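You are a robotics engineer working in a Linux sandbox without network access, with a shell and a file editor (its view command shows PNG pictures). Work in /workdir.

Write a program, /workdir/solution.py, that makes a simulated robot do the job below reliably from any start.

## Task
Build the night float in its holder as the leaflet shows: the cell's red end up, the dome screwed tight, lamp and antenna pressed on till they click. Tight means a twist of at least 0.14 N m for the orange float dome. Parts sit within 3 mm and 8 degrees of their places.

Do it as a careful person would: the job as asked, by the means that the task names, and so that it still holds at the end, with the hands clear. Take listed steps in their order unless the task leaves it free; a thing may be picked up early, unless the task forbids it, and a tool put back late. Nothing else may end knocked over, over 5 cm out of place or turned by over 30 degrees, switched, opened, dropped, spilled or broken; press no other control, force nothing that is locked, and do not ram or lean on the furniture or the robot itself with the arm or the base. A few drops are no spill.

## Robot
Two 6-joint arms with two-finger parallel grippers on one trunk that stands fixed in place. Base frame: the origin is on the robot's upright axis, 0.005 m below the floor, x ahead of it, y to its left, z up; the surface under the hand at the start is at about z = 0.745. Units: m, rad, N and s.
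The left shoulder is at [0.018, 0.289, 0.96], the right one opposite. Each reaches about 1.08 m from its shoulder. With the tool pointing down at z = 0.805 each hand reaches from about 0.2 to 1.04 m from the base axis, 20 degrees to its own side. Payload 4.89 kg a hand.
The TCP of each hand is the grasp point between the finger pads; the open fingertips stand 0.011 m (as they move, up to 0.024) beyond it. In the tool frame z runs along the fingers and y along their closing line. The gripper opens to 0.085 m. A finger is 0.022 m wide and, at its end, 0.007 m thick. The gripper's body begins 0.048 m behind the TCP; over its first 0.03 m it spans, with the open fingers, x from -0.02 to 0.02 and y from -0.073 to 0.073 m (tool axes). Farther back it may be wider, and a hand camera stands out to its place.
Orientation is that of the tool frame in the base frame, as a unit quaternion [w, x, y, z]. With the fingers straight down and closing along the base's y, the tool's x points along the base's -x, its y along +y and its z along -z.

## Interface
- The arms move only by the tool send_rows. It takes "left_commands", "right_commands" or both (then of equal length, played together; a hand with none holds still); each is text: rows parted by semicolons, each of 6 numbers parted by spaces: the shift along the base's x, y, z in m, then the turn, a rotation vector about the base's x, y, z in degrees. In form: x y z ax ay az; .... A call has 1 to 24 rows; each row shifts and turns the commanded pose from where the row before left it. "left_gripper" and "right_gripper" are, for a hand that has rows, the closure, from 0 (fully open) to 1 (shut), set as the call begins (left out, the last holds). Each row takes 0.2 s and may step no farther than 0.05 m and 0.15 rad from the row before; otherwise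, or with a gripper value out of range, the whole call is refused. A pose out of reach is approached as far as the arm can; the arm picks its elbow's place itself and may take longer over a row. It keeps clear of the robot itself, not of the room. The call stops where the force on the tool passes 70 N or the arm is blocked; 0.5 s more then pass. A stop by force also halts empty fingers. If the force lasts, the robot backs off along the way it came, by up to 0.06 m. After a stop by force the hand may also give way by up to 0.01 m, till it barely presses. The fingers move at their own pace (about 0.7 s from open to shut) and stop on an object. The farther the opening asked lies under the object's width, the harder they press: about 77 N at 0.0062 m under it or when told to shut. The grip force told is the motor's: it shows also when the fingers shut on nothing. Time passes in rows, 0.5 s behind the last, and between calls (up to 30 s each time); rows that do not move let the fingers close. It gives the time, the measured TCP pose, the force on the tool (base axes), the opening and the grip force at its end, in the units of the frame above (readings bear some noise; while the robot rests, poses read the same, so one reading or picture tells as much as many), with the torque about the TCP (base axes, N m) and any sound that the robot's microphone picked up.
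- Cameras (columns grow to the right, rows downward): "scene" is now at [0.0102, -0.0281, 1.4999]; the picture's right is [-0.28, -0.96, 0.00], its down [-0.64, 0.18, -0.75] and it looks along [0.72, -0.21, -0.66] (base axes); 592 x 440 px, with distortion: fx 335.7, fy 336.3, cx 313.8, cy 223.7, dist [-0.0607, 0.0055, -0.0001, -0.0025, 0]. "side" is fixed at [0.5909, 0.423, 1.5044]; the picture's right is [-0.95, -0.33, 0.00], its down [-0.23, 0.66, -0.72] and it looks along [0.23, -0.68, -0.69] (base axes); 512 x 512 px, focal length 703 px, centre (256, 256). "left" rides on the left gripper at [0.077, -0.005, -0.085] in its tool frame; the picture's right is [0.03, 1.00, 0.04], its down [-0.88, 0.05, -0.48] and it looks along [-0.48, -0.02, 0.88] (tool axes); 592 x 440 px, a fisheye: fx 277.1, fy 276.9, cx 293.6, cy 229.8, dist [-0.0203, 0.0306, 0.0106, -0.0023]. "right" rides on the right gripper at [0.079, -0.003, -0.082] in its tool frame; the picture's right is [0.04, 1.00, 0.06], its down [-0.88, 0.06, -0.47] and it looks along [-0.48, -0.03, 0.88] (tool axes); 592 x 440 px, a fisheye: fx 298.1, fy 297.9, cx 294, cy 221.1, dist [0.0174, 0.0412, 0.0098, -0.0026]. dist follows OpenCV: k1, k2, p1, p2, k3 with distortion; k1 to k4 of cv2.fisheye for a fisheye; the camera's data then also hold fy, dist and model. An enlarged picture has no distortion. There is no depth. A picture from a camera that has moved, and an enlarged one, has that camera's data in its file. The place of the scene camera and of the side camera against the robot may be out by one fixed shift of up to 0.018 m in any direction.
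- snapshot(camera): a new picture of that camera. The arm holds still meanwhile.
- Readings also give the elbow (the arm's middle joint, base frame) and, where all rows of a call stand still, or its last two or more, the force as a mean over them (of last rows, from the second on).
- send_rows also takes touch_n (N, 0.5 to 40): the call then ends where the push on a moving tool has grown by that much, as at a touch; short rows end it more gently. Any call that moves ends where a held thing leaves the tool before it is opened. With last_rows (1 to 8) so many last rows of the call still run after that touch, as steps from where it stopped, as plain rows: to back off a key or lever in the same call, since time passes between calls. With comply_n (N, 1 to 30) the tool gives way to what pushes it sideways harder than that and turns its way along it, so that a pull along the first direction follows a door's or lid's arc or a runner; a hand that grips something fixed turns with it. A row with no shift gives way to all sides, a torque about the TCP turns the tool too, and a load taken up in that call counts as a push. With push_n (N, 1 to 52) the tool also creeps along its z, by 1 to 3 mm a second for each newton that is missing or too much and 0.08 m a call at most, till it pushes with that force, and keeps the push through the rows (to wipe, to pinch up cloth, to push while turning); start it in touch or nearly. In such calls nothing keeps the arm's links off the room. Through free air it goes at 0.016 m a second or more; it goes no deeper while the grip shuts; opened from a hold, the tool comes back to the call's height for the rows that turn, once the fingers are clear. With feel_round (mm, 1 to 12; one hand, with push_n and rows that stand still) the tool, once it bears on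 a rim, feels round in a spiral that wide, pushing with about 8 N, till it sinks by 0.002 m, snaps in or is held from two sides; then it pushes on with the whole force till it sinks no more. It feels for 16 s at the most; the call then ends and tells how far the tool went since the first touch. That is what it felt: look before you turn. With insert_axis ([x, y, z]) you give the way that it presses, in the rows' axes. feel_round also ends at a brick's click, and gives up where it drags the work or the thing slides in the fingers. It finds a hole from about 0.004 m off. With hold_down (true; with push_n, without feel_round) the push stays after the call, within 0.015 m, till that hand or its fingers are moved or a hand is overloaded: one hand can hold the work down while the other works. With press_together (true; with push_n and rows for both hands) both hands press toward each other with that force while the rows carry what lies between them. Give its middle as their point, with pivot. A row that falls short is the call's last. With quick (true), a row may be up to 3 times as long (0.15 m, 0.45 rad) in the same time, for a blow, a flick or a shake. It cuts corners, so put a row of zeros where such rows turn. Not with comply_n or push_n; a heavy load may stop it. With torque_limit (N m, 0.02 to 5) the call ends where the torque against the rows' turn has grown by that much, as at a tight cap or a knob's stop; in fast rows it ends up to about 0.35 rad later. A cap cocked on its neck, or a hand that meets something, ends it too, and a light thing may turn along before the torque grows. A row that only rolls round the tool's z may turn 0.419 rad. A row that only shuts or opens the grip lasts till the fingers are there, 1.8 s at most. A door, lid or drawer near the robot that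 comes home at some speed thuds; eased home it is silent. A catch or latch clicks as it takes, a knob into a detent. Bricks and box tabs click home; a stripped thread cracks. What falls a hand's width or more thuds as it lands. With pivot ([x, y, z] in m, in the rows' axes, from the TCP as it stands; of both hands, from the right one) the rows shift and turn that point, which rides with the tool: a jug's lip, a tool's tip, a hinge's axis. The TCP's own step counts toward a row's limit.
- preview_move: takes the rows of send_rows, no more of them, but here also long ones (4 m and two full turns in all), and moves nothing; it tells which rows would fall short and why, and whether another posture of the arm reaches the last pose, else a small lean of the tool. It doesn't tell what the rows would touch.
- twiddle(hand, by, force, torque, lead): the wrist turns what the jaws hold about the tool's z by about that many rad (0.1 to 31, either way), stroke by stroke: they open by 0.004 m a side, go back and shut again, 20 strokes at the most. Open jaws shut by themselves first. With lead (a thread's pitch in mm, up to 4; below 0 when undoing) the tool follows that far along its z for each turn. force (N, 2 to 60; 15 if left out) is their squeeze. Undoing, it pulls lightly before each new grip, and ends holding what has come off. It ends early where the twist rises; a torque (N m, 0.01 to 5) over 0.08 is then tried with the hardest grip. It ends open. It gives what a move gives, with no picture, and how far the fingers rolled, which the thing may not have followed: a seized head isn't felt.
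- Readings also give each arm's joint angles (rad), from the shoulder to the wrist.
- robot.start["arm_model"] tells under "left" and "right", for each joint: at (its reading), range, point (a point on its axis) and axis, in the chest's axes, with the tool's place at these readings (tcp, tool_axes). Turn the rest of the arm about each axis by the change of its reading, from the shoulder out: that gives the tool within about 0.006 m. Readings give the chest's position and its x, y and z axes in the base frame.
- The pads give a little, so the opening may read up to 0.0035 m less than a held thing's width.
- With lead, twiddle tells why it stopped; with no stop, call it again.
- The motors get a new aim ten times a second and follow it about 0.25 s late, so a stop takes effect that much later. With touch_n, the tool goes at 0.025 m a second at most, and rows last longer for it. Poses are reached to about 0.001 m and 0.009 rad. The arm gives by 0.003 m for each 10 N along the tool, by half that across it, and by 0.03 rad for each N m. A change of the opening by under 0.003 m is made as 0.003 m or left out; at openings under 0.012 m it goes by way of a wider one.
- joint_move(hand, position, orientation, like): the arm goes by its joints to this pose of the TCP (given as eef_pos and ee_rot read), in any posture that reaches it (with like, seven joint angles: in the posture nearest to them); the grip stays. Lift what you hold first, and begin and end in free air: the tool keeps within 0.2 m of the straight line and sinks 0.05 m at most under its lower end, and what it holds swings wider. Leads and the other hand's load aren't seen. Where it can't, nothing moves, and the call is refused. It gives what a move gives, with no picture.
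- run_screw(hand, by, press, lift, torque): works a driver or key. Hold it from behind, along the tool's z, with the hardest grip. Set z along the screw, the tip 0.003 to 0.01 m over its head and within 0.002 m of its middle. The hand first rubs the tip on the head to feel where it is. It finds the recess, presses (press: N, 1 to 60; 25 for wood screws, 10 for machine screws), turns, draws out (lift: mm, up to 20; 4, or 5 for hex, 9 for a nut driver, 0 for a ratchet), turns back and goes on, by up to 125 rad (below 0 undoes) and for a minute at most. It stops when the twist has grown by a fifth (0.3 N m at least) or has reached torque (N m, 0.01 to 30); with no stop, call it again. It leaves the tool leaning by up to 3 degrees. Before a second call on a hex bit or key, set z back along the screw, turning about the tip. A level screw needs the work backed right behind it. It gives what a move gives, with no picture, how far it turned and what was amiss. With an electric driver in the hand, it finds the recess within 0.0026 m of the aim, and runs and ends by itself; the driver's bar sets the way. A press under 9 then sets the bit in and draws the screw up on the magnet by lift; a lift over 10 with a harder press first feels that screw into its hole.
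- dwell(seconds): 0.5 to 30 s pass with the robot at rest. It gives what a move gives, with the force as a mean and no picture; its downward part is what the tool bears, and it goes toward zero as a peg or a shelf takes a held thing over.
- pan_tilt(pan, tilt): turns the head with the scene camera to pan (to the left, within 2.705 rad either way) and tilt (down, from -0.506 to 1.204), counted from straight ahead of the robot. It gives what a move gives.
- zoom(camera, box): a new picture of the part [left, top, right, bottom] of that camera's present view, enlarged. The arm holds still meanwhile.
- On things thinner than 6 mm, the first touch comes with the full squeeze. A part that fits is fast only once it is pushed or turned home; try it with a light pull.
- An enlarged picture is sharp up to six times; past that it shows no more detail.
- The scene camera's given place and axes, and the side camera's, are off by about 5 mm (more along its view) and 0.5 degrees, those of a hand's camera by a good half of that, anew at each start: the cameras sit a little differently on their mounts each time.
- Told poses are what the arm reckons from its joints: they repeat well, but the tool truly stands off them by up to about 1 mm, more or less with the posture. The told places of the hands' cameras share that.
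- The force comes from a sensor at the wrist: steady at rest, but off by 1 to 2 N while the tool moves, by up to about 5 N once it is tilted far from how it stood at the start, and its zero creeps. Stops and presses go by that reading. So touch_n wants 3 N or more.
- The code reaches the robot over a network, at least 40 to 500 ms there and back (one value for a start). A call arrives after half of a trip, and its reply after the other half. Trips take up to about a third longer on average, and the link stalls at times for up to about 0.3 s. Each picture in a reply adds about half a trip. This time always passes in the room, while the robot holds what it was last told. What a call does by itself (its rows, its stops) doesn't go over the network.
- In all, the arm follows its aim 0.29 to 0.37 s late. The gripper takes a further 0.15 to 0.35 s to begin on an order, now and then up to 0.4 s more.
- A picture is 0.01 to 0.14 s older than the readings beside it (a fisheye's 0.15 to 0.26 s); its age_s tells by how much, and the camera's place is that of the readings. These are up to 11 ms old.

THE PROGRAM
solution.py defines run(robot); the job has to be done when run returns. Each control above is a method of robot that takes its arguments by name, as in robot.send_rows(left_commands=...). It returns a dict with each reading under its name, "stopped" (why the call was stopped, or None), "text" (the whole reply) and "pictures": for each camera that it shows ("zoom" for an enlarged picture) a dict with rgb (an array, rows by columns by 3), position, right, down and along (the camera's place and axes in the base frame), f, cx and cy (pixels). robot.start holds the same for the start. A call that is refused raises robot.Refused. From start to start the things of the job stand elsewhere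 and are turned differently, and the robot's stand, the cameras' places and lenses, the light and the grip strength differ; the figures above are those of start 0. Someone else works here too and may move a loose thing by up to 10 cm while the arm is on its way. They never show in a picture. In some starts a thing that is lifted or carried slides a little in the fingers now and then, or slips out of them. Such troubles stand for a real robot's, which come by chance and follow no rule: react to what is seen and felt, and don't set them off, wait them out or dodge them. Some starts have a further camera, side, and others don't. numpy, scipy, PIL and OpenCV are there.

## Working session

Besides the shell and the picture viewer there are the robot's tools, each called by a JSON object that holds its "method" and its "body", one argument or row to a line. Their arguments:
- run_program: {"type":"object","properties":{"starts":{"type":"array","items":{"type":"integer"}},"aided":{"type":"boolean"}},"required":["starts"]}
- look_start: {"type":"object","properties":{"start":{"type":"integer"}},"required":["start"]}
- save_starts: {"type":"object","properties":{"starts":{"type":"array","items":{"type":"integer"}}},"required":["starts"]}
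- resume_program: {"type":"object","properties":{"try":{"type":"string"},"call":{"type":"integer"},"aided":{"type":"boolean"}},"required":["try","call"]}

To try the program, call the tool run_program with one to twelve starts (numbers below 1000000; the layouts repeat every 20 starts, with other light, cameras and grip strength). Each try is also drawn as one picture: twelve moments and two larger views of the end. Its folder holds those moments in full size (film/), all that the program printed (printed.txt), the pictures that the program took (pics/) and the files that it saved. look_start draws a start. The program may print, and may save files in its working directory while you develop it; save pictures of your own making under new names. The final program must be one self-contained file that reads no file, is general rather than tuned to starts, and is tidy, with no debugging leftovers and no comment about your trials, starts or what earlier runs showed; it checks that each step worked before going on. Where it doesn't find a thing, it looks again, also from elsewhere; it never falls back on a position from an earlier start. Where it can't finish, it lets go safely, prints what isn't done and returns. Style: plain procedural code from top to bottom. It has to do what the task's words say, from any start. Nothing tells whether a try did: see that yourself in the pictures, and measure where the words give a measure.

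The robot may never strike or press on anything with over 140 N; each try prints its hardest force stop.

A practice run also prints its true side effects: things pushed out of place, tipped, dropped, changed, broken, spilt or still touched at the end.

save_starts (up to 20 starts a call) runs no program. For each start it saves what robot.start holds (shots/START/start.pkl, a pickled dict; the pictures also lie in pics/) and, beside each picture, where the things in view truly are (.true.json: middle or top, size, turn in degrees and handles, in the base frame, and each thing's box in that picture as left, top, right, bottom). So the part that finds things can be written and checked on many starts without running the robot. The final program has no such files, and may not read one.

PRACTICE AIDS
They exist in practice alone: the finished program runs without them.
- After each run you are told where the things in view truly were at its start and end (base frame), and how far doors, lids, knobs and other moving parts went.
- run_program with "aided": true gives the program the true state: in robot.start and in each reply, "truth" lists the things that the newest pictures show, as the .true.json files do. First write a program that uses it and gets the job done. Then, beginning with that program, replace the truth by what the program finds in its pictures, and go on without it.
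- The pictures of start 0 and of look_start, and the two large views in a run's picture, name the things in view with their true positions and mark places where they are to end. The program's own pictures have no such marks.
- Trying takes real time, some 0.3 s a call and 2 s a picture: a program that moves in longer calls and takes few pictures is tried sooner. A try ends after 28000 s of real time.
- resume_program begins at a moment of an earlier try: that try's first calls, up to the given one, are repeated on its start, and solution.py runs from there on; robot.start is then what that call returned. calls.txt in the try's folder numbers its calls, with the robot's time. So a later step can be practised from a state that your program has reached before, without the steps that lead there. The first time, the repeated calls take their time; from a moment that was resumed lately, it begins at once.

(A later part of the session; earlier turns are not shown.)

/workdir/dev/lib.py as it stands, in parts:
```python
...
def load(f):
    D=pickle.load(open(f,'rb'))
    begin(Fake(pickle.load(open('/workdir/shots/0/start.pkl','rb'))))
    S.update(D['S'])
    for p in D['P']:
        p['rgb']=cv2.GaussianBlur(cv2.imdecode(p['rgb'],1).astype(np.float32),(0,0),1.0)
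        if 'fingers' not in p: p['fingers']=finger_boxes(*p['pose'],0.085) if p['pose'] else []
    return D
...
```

View /workdir/view/steep.png

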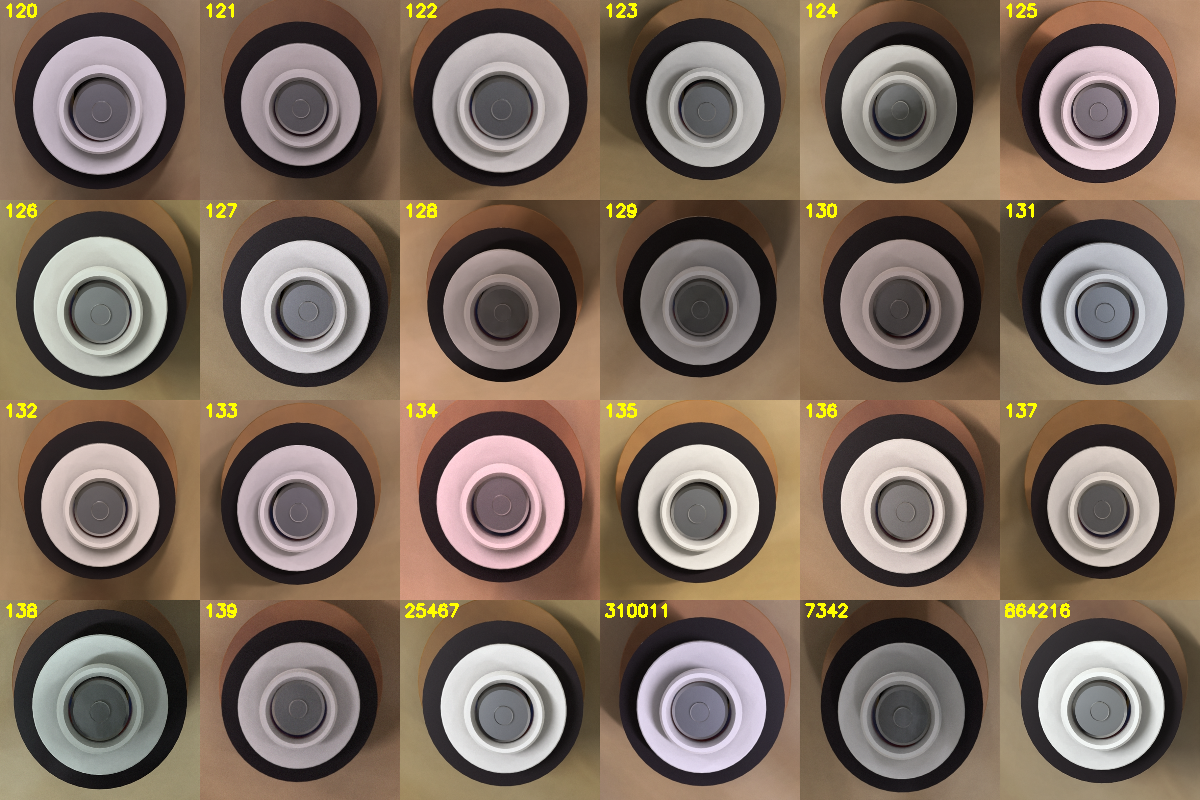

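```bash
cd /workdir && cat dev/tile.py; cat dev/hook.py; rm -f view/t.png; python3 dev/tile.py view/t.png 7 190 $(ls runs/030_start129/pics/*_zoom.png | awk -F/ '{n=substr($4,1,3)+0; if(n>=70 && n<=150) print}')
```

```text
import sys,cv2,numpy as np,os
out,cols,w=sys.argv[1],int(sys.argv[2]),int(sys.argv[3])
ims=[]
for f in sys.argv[4:]:
    im=cv2.imread(f); im=cv2.resize(im,(w,int(w*im.shape[0]/im.shape[1])),interpolation=cv2.INTER_AREA if w<im.shape[1] else cv2.INTER_CUBIC)
    p=f.split('/')
    cv2.putText(im,(p[-3] if len(p)>2 else '')[-14:]+' '+os.path.basename(f)[:-4],(3,14),0,0.45,(0,255,255),1); ims.append(im)
h=max(i.shape[0] for i in ims)
ims=[np.vstack([i,np.zeros((h-i.shape[0],w,3),np.uint8)]) for i in ims]
while len(ims)%cols: ims.append(np.zeros_like(ims[0]))
cv2.imwrite(out,np.vstack([np.hstack(ims[i:i+cols]) for i in range(0,len(ims),cols)]))

# ======== development hooks
import pickle as _pk, time as _tm, traceback as _tb
np.set_printoptions(precision=1,suppress=True,linewidth=170)
_V=[]; _T={}; _N=[0]; _P=[]; _OV=[]; _D=[0]
_LF=open('log.txt','w')
def _log(*a): print('%d %.0f%s'%(_N[0],S['now']['clock'],' '*_D[0]),*a,file=_LF,flush=True)
def _tru(r):
    for t in r.get('truth') or []:
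        if 'starter' not in t['name']: _T[{'insert':'lamp'}.get(t['name'].split()[-1],t['name'].split()[-1])]=t
_call=call
def call(control,**a):
    _N[0]+=1; r=_call(control,**a); _tru(r)
    if r.get('stopped') or 'heard:' in r['text'] or (_V and control=='send_rows' and _V[0] in [f.name for f in _tb.extract_stack()]):
        h='left' if 'left_commands' in a else 'right'
        _log('!',control,re.sub(r'^.*?: ','',str(r.get('stopped')))[:50],re.findall(r'heard: (.*)',r['text']),np.array(r[h+'_eef_pos'])*1000,r[h+'_wrist_force'],r[h+'_ft_torque'][2],r[h+'_gripper_width'])
    return r
_zoom=zoom
def zoom(camera,point,reach):
    p=_zoom(camera,point,reach); p['id']=_N[0]
    q=dict(p); q['rgb']=cv2.imencode('.jpg',np.clip(p['rgb'],0,255).astype(np.uint8)[:,:,::-1],[1,96,cv2.IMWRITE_JPEG_SAMPLING_FACTOR,cv2.IMWRITE_JPEG_SAMPLING_FACTOR_444])[1]
    q['S']=_pk.loads(_pk.dumps({k:(v if k!='now' else {a:b for a,b in v.items() if a not in('pictures','text','arm_model','truth')}) for k,v in S.items() if k not in('robot','lenses')})); q['T']=dict(_T); q['why']=[f.name for f in _tb.extract_stack()[:-1] if f.name not in('w','look')][-1]
    _P.append(q); return p
def _fmt(v):
    if isinstance(v,np.ndarray): return str(v*1000) if v.shape==(3,) else 'R(z %s x %s)'%(v[:,2],v[:,0]) if v.shape==(3,3) else str(v)
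    if isinstance(v,(tuple,list)): return '('+', '.join(_fmt(x) for x in v[:4])+')'
    if isinstance(v,dict): return 'pic'
    if isinstance(v,float): return '%.4g'%v
    return '' if callable(v) else str(v)[:40]
def _desc(name,pl):
    t=_T.get(name); s='mid %s tilt %.1f'%(middle(name,pl)*1000,degrees_between(pl[1],UP))
    return s+(' | err %s true tilt %s'%((middle(name,pl)-t['centre'])*1000,t['tilt']) if t else '')
def _over(name,pl,pics):
    for p in pics:
        im=np.clip(p['rgb'],0,255).astype(np.uint8); pts,found,nrm,w=edges(name,pl,p,1.2)
        for a,c in zip(project(p,placed(pts,pl)),w): cv2.circle(im,tuple(int(v*16) for v in a-.5),26,(0,255,255) if c>.5 else (255,0,255),-1,cv2.LINE_AA,4)
        im=cv2.resize(im,(300,300),interpolation=cv2.INTER_AREA); cv2.putText(im,'%d %s'%(p['id'],name),(3,14),0,.5,(255,255,0)); cv2.imwrite('o%04d_%s.jpg'%(p['id'],name),im[:,:,::-1])
_fit=fit
def fit(name,place,pics,*a,**k):
    r=_fit(name,place,pics,*a,**k); who=_tb.extract_stack()[-2].name
    if who not in('rough','fine','<listcomp>','<genexpr>','spot_peg') and not (who=='calibrate' and len(pics)==1):
        _log('fit',who,name,[round(float(v),2) for v in r[1]],'moved',(r[0][0]-place[0])*1000,'%.1f deg'%degrees_between(r[0][1],place[1]),_desc(name,r[0])); _over(name,r[0],pics)
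    return r
_rec=recognise
def recognise(name,point,pics):
    t=_tm.process_time(); r=_rec(name,point,pics); _log('recognise',name,[round(float(v),2) for v in r[1]],_desc(name,r[0]),'%.1fs'%(_tm.process_time()-t)); _over(name,r[0],pics); return r
def _wrap(n,quiet=False):
    f=globals()[n]
    def w(*a,**k):
        _D[0]+=1; t=_tm.process_time()
        try: r=f(*a,**k)
        finally: _D[0]-=1
        if not quiet or not r: _log(n,*[_fmt(x) for x in a[:2]],'->',_fmt(r),'%.1fs'%(_tm.process_time()-t))
        return r
    globals()[n]=w
for _n in 'search touch_board locate plan_grasp pick put_down dislodge on_seat in_bore depth offer press hold_hull screw install'.split():
    if _n in globals(): _wrap(_n)
for _n in ('travel','look'): _wrap(_n,True)
def _odd(n):
    f=globals()[n]
    def w(*a):
        r=f(*a)
        if r is None or r: _log(n,'->',r)
        return r
    globals()[n]=w
_odd('check_grip'); _odd('check_hull')
_run=run
def run(robot):
    _tru(robot.start)
    try: _run(robot)
    finally:
        _log('end scale %.3f'%S['scale'],'heights',{n:round(float((t['centre'][2]-_T['hull']['centre'][2])/mm(1)+44.7-BULK[n][-1][2]/2-HOME[n]),1) for n,t in _T.items() if n in PARTS},'hull tilt',_T.get('hull',{}).get('tilt')); _pk.dump(_P,open('pics.pkl','wb'))
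```

View /workdir/view/t.png

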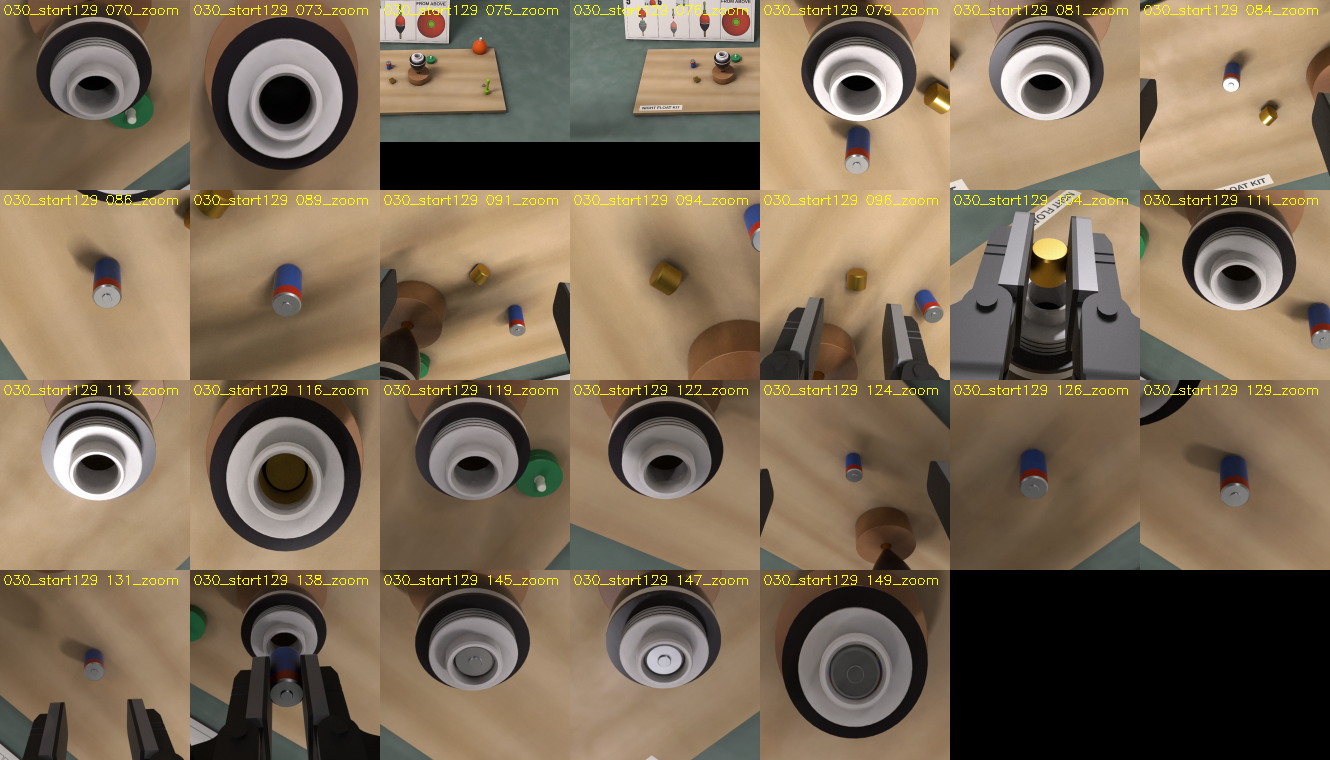

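```bash
cd /workdir && cat > dev/kinds.py <<'E'
import json,glob,sys,numpy as np
from PIL import Image
for d in sorted(sum([glob.glob(a) for a in sys.argv[1:]],[])):
    out=[]
    for j in sorted(glob.glob(d+'/pics/*_zoom.json')):
        c=json.load(open(j)); w,h=Image.open(j[:-4]+'png').size
        n=j.split('/')[-1][:3]
        if c['position'][2]>1.4: out.append('S'+n); continue
        half=w/2/c['f']
        if half>0.345: out.append('%s:%.2f'%(n,half))
    print(d.split('start')[1],' '.join(out))
E
python3 dev/kinds.py 'runs/030_*' 'runs/031_*'; sed -n 55,74p runs/030_start129/calls.txt | tr '\n' ';'
```

```text
120 S006 008:0.35 S023 S024 032:0.35 049:0.41 054:0.35 S077 S078 080:0.85 089:0.41 094:0.41 104:0.37 125:0.41 129:0.38 166:0.43 172:0.63 262:0.41 266:0.44 272:0.56 274:0.56 281:0.37 283:0.37 294:0.36 297:0.37
121 S006 008:0.35 S025 S026 033:0.42 038:0.36 060:0.41 066:0.35 089:0.41 093:0.42 098:0.37 137:0.41 144:0.53 234:0.41 239:0.41 245:0.48
122 S006 S025 S026 051:0.41 059:0.42 064:0.36 086:0.36 114:0.40 119:0.40 127:0.37 176:0.40 180:0.41 187:0.56 294:0.41 300:0.50 306:0.35 308:0.35 327:0.35 329:0.35
123 S006 008:0.35 S025 S026 032:0.42 037:0.42 042:0.37 083:0.39 088:0.35 115:0.42 120:0.42 124:0.38 165:0.42 170:0.43 176:0.59 287:0.43 293:0.53 300:0.36 302:0.36 319:0.36 321:0.36
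124 S006 S021 S022 030:0.35 047:0.43 052:0.37 082:0.44 091:0.35 112:0.39 116:0.39 121:0.39 125:0.36 165:0.38 172:0.48 277:0.39 284:0.44
125 S006 008:0.35 S021 S022 028:0.41 033:0.35 056:0.42 061:0.36 084:0.41 089:0.41 094:0.37 143:0.40 150:0.55 316:0.41 320:0.41 327:0.49 333:0.35 335:0.35 350:0.35 352:0.35
126 S006 S021 S022 030:0.35 047:0.42 052:0.36 082:0.41 089:0.35 111:0.41 115:0.36 148:0.41 150:0.41 S152 S153 156:0.41 160:0.40 167:0.56 263:0.41 267:0.40 274:0.50 280:0.36 282:0.36 297:0.36 299:0.36
127 S006 008:0.35 S025 S026 051:0.41 056:0.35 086:0.42 093:0.36 114:0.42 119:0.38 168:0.42 172:0.42 179:0.61 274:0.42 278:0.43 285:0.54 291:0.37 293:0.37 311:0.37 313:0.37
128 S006 008:0.35 S025 S026 033:0.41 038:0.36 061:0.41 071:0.36 093:0.41 098:0.37 144:0.41 149:0.43 156:0.54 248:0.41 252:0.42 258:0.48
129 S006 008:0.35 S021 S022 030:0.35 047:0.41 052:0.41 057:0.35 S075 S076 084:0.42 091:0.42 096:0.35 124:0.41 131:0.35 157:0.42 162:0.37 208:0.42 212:0.40 219:0.55 322:0.42 326:0.41 332:0.50 339:0.36 341:0.36 362:0.36 364:0.36
130 S006 008:0.35 S021 S022 029:0.42 036:0.36 077:0.41 086:0.36 114:0.42 119:0.43 123:0.38 171:0.42 175:0.42 182:0.60 272:0.42 278:0.54 284:0.37 287:0.37 298:0.37 300:0.37
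131 S006 008:0.36 S021 S022 030:0.36 047:0.43 052:0.36 082:0.43 089:0.37 111:0.43 115:0.43 123:0.38 170:0.43 174:0.43 181:0.63 276:0.44 282:0.56 289:0.38 291:0.38 305:0.38 307:0.38
132 S006 S021 S022 047:0.40 052:0.38 081:0.41 086:0.38 108:0.41 112:0.38 154:0.41 158:0.41 165:0.55 259:0.41 264:0.42 270:0.50 296:0.35
133 S006 S025 S026 051:0.41 056:0.36 079:0.40 084:0.35 114:0.39 119:0.39 127:0.38 163:0.41 164:1.17 166:0.39 170:0.41 177:0.54 273:0.39 277:0.41 283:0.49
134 S006 008:0.35 S025 S026 034:0.35 051:0.42 056:0.35 085:0.42 093:0.36 114:0.42 118:0.41 123:0.37 157:0.41 163:0.57 259:0.42 263:0.42 269:0.52 276:0.36 278:0.36 289:0.36 292:0.36
135 S006 008:0.35 S025 S026 033:0.42 038:0.35 060:0.42 066:0.35 088:0.41 093:0.37 131:0.41 135:0.40 142:0.54 249:0.41 254:0.41 260:0.48 266:0.35 269:0.35 282:0.35 284:0.35
136 S006 S026 S027 035:0.35 052:0.42 057:0.37 086:0.40 096:0.36 117:0.40 121:0.40 126:0.37 167:0.41 174:0.55 296:0.40 300:0.42 307:0.50 313:0.35 315:0.36 334:0.35 336:0.36
137 S006 S025 S026 051:0.40 056:0.36 078:0.40 086:0.36 094:0.40 096:0.40 S099 S100 102:0.40 107:0.43 113:0.36 140:0.41 147:0.37 197:0.41 201:0.41 205:0.41 212:0.55 300:0.41 306:0.50
138 S006 008:0.35 S021 S022 029:0.43 034:0.36 056:0.42 066:0.37 088:0.43 096:0.38 133:0.43 138:0.43 145:0.63 235:0.43 239:0.44 246:0.55 252:0.37 254:0.37 266:0.37 268:0.37
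139 S006 008:0.35 S025 S026 034:0.35 051:0.41 056:0.36 078:0.42 083:0.36 111:0.42 119:0.37 154:0.42 159:0.40 165:0.52 260:0.41 264:0.41 270:0.47
25467 S006 008:0.35 S026 S027 036:0.35 053:0.43 058:0.35 087:0.42 095:0.37 116:0.42 121:0.38 156:0.42 161:0.42 168:0.60 261:0.42 266:0.43 272:0.54 278:0.36 281:0.37 292:0.37 294:0.36
310011 S006 008:0.35 S021 S022 048:0.41 053:0.35 083:0.42 090:0.36 112:0.42 116:0.41 124:0.38 169:0.42 173:0.42 180:0.59 274:0.43 280:0.53 286:0.36 289:0.36 300:0.36 302:0.36
7342 S006 S026 S027 052:0.40 057:0.40 062:0.37 084:0.37 112:0.39 117:0.40 125:0.38 132:0.39 135:0.39 S137 S138 140:0.40 145:0.39 152:0.38 187:0.41 193:0.56 299:0.42 305:0.50 312:0.35 314:0.35 333:0.35 335:0.35
864216 S006 008:0.35 S025 S026 034:0.35 051:0.41 056:0.36 086:0.42 095:0.36 116:0.42 118:0.42 121:0.42 125:0.37 S158 S159 162:0.42 166:0.41 173:0.58 284:0.42 288:0.42 294:0.52 301:0.37 303:0.37 327:0.37 329:0.37
55 111.2 s send_rows;56 111.3 s zoom;57 116.5 s send_rows;58 116.7 s zoom;59 116.9 s zoom;60 121.3 s send_rows;61 121.4 s zoom;62 125.4 s send_rows;63 125.5 s zoom;64 128.2 s send_rows;65 128.4 s zoom;66 133.2 s send_rows;67 133.3 s zoom;68 139.6 s send_rows;69 139.8 s zoom;70 143.9 s send_rows;71 144.1 s zoom;72 147.8 s send_rows;73 147.9 s zoom;74 152.0 s send_rows;
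```

```bash
cd /workdir && sel(){ ls runs/$1/pics/*_zoom.png | awk -F/ -v a=$2 -v b=$3 '{n=substr($4,1,3)+0; if(n>=a && n<=b) print}' | tail -8; }; for s in "030_start129 49 70" "030_start120 70 91" "030_start126 140 160" "031_start137 80 104" "031_start7342 117 142" "031_start864216 140 166" "031_start133 150 172"; do sel $s | wc -l; done; rm -f view/t.png; python3 dev/tile.py view/t.png 8 190 $(sel 030_start129 40 70) $(sel 030_start120 60 89) $(sel 030_start126 130 158) $(sel 031_start137 70 102) $(sel 031_start7342 110 140) $(sel 031_start864216 130 166) $(sel 031_start133 140 170)
```

```text
6
8
8
8
8
8
7
```

View /workdir/view/t.png

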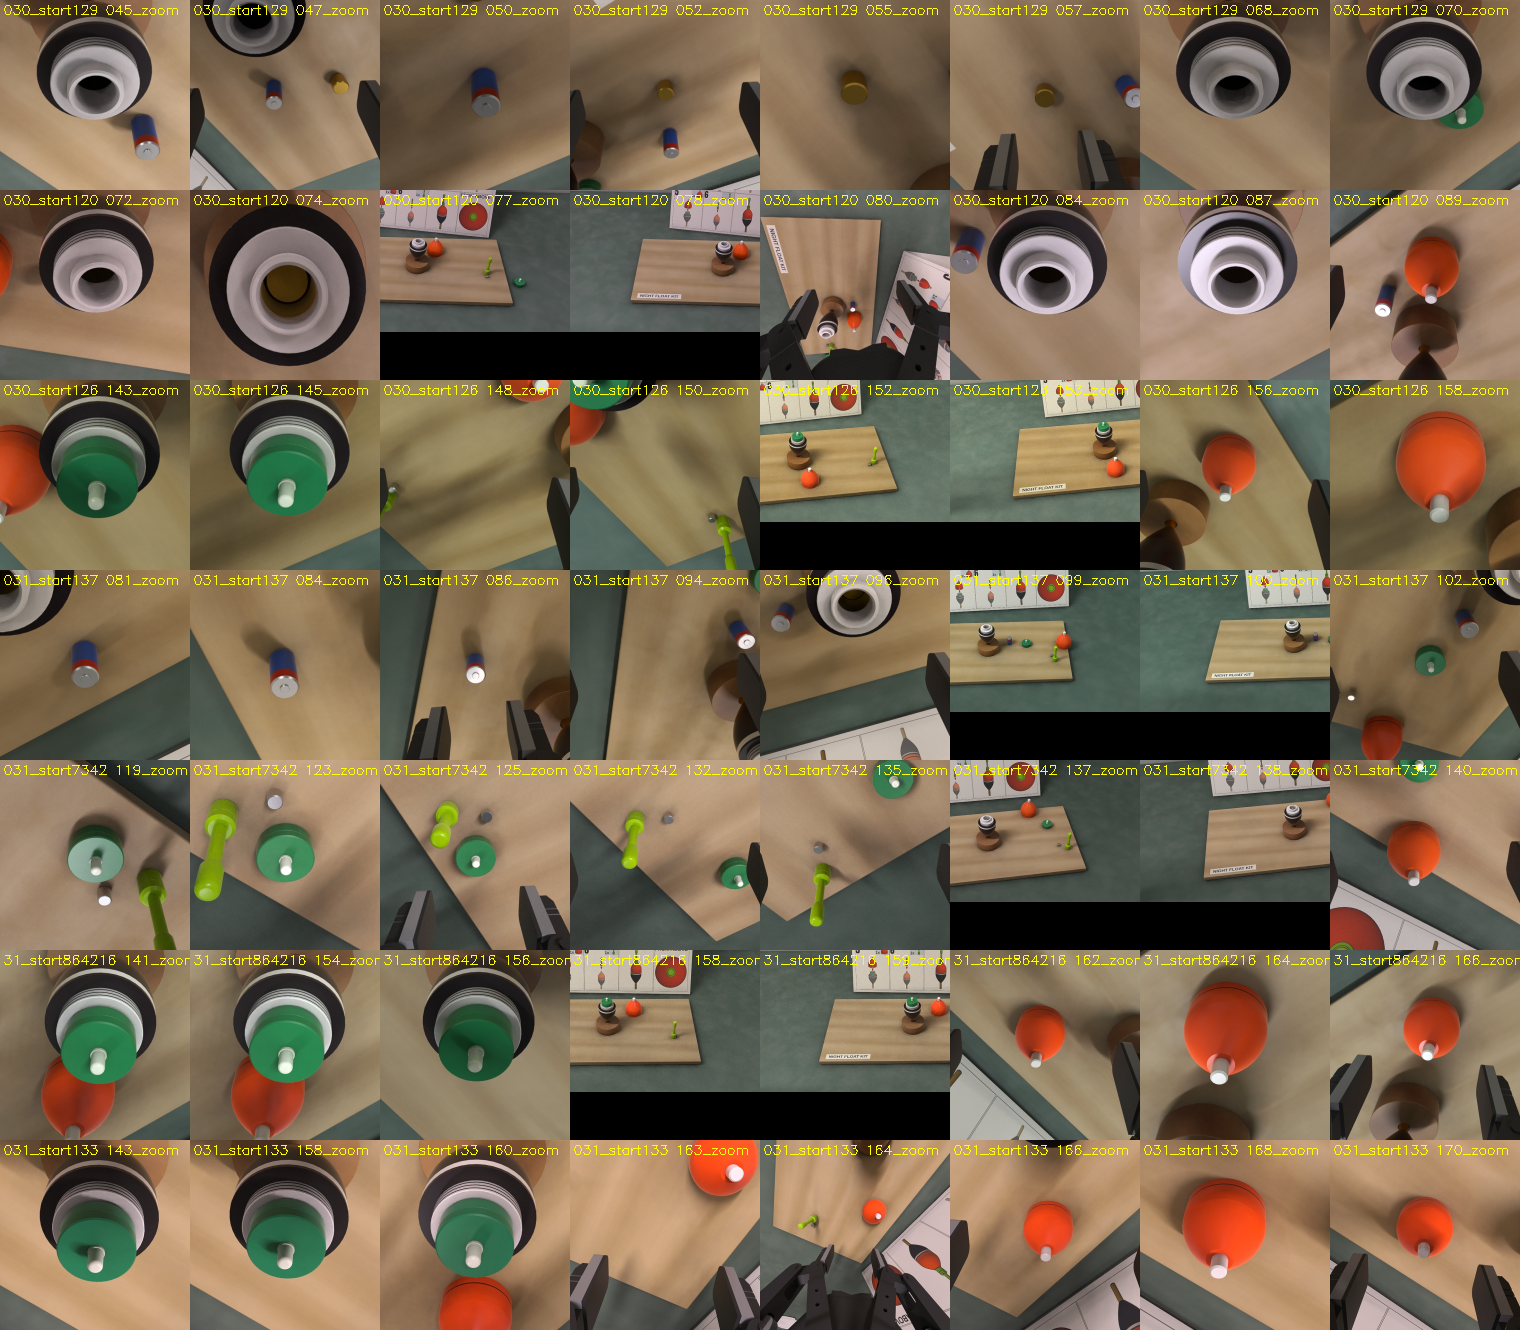

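```bash
cd /workdir && cat > dev/leaf.py <<'E'
import glob,cv2,numpy as np
T=[]
for d in sorted(glob.glob('runs/030_*')+glob.glob('runs/031_*')):
    im=cv2.imread(d+'/pics/006_zoom.png'); h,w=im.shape[:2]
    hsv=cv2.cvtColor(im,cv2.COLOR_BGR2HSV)
    g=cv2.cvtColor(im,cv2.COLOR_BGR2GRAY).astype(np.float32)
    e=np.abs(g-cv2.GaussianBlur(g,(0,0),2))
    bw,bh=int(w*0.36),int(w*0.24)
    s=cv2.boxFilter(e,-1,(int(bw*.7),int(bh*.7))); s[int(h*.55):]=0; s[:, :int(w*.25)]=0; s[:, int(w*.75):]=0
    y,x=np.unravel_index(s.argmax(),s.shape)
    t=cv2.resize(cv2.getRectSubPix(im,(bw,bh),(float(x),float(y))),(360,240),interpolation=cv2.INTER_CUBIC)
    cv2.putText(t,d.split('start')[1],(4,232),0,0.55,(0,255,255),2); T.append(t)
print(im.shape)
cv2.imwrite('view/leaf.png',np.vstack([np.hstack(T[i:i+4]) for i in range(0,24,4)]))
E
python3 dev/leaf.py
```

```text
(444, 592, 3)
```

View /workdir/view/leaf.png

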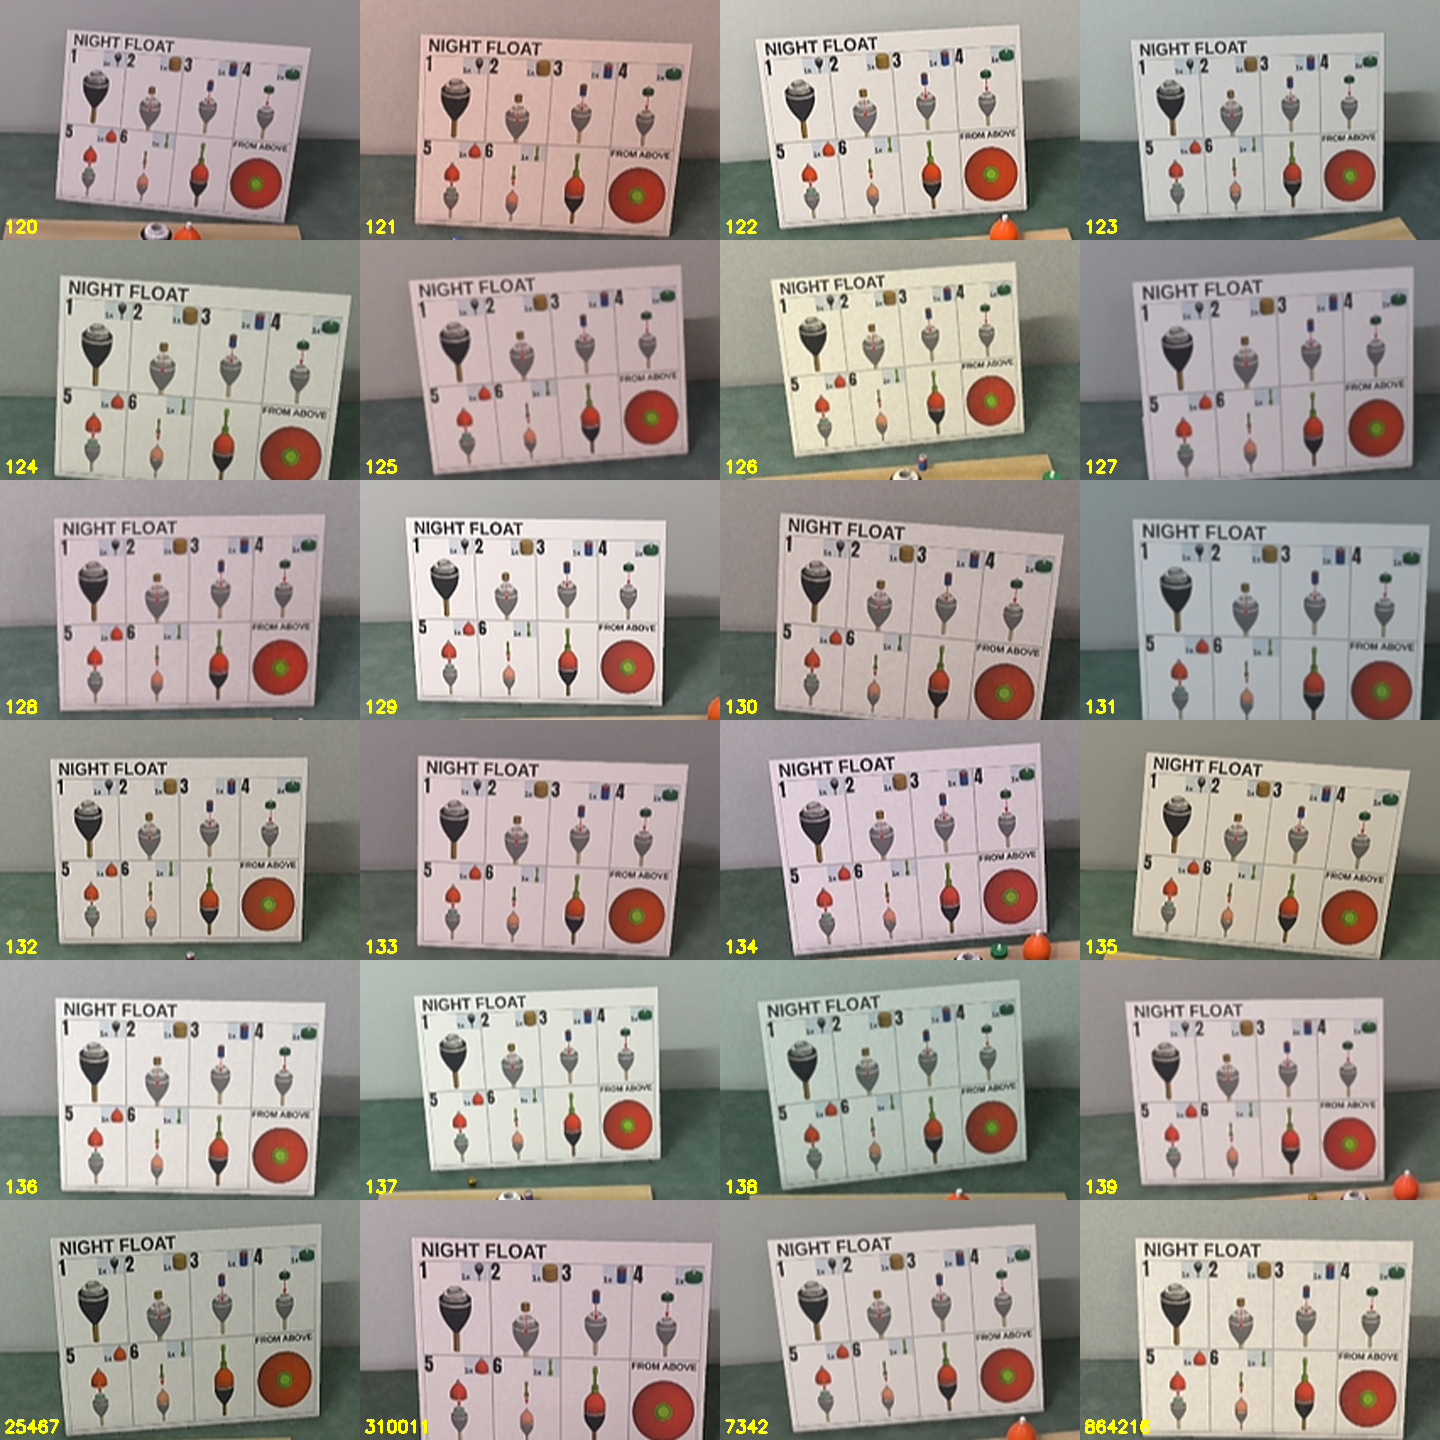

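```bash
cd /workdir && cmp solution.py runs/031_start864216/solution.py && cmp solution.py runs/030_start120/solution.py && echo "identical to the tried file"; grep -nE "open\(|truth|pickle|imwrite|imread" solution.py; cat runs/03[01]_*/printed.txt | sort | uniq -c
```

```text
identical to the tried file
     24 The night float is built.
```

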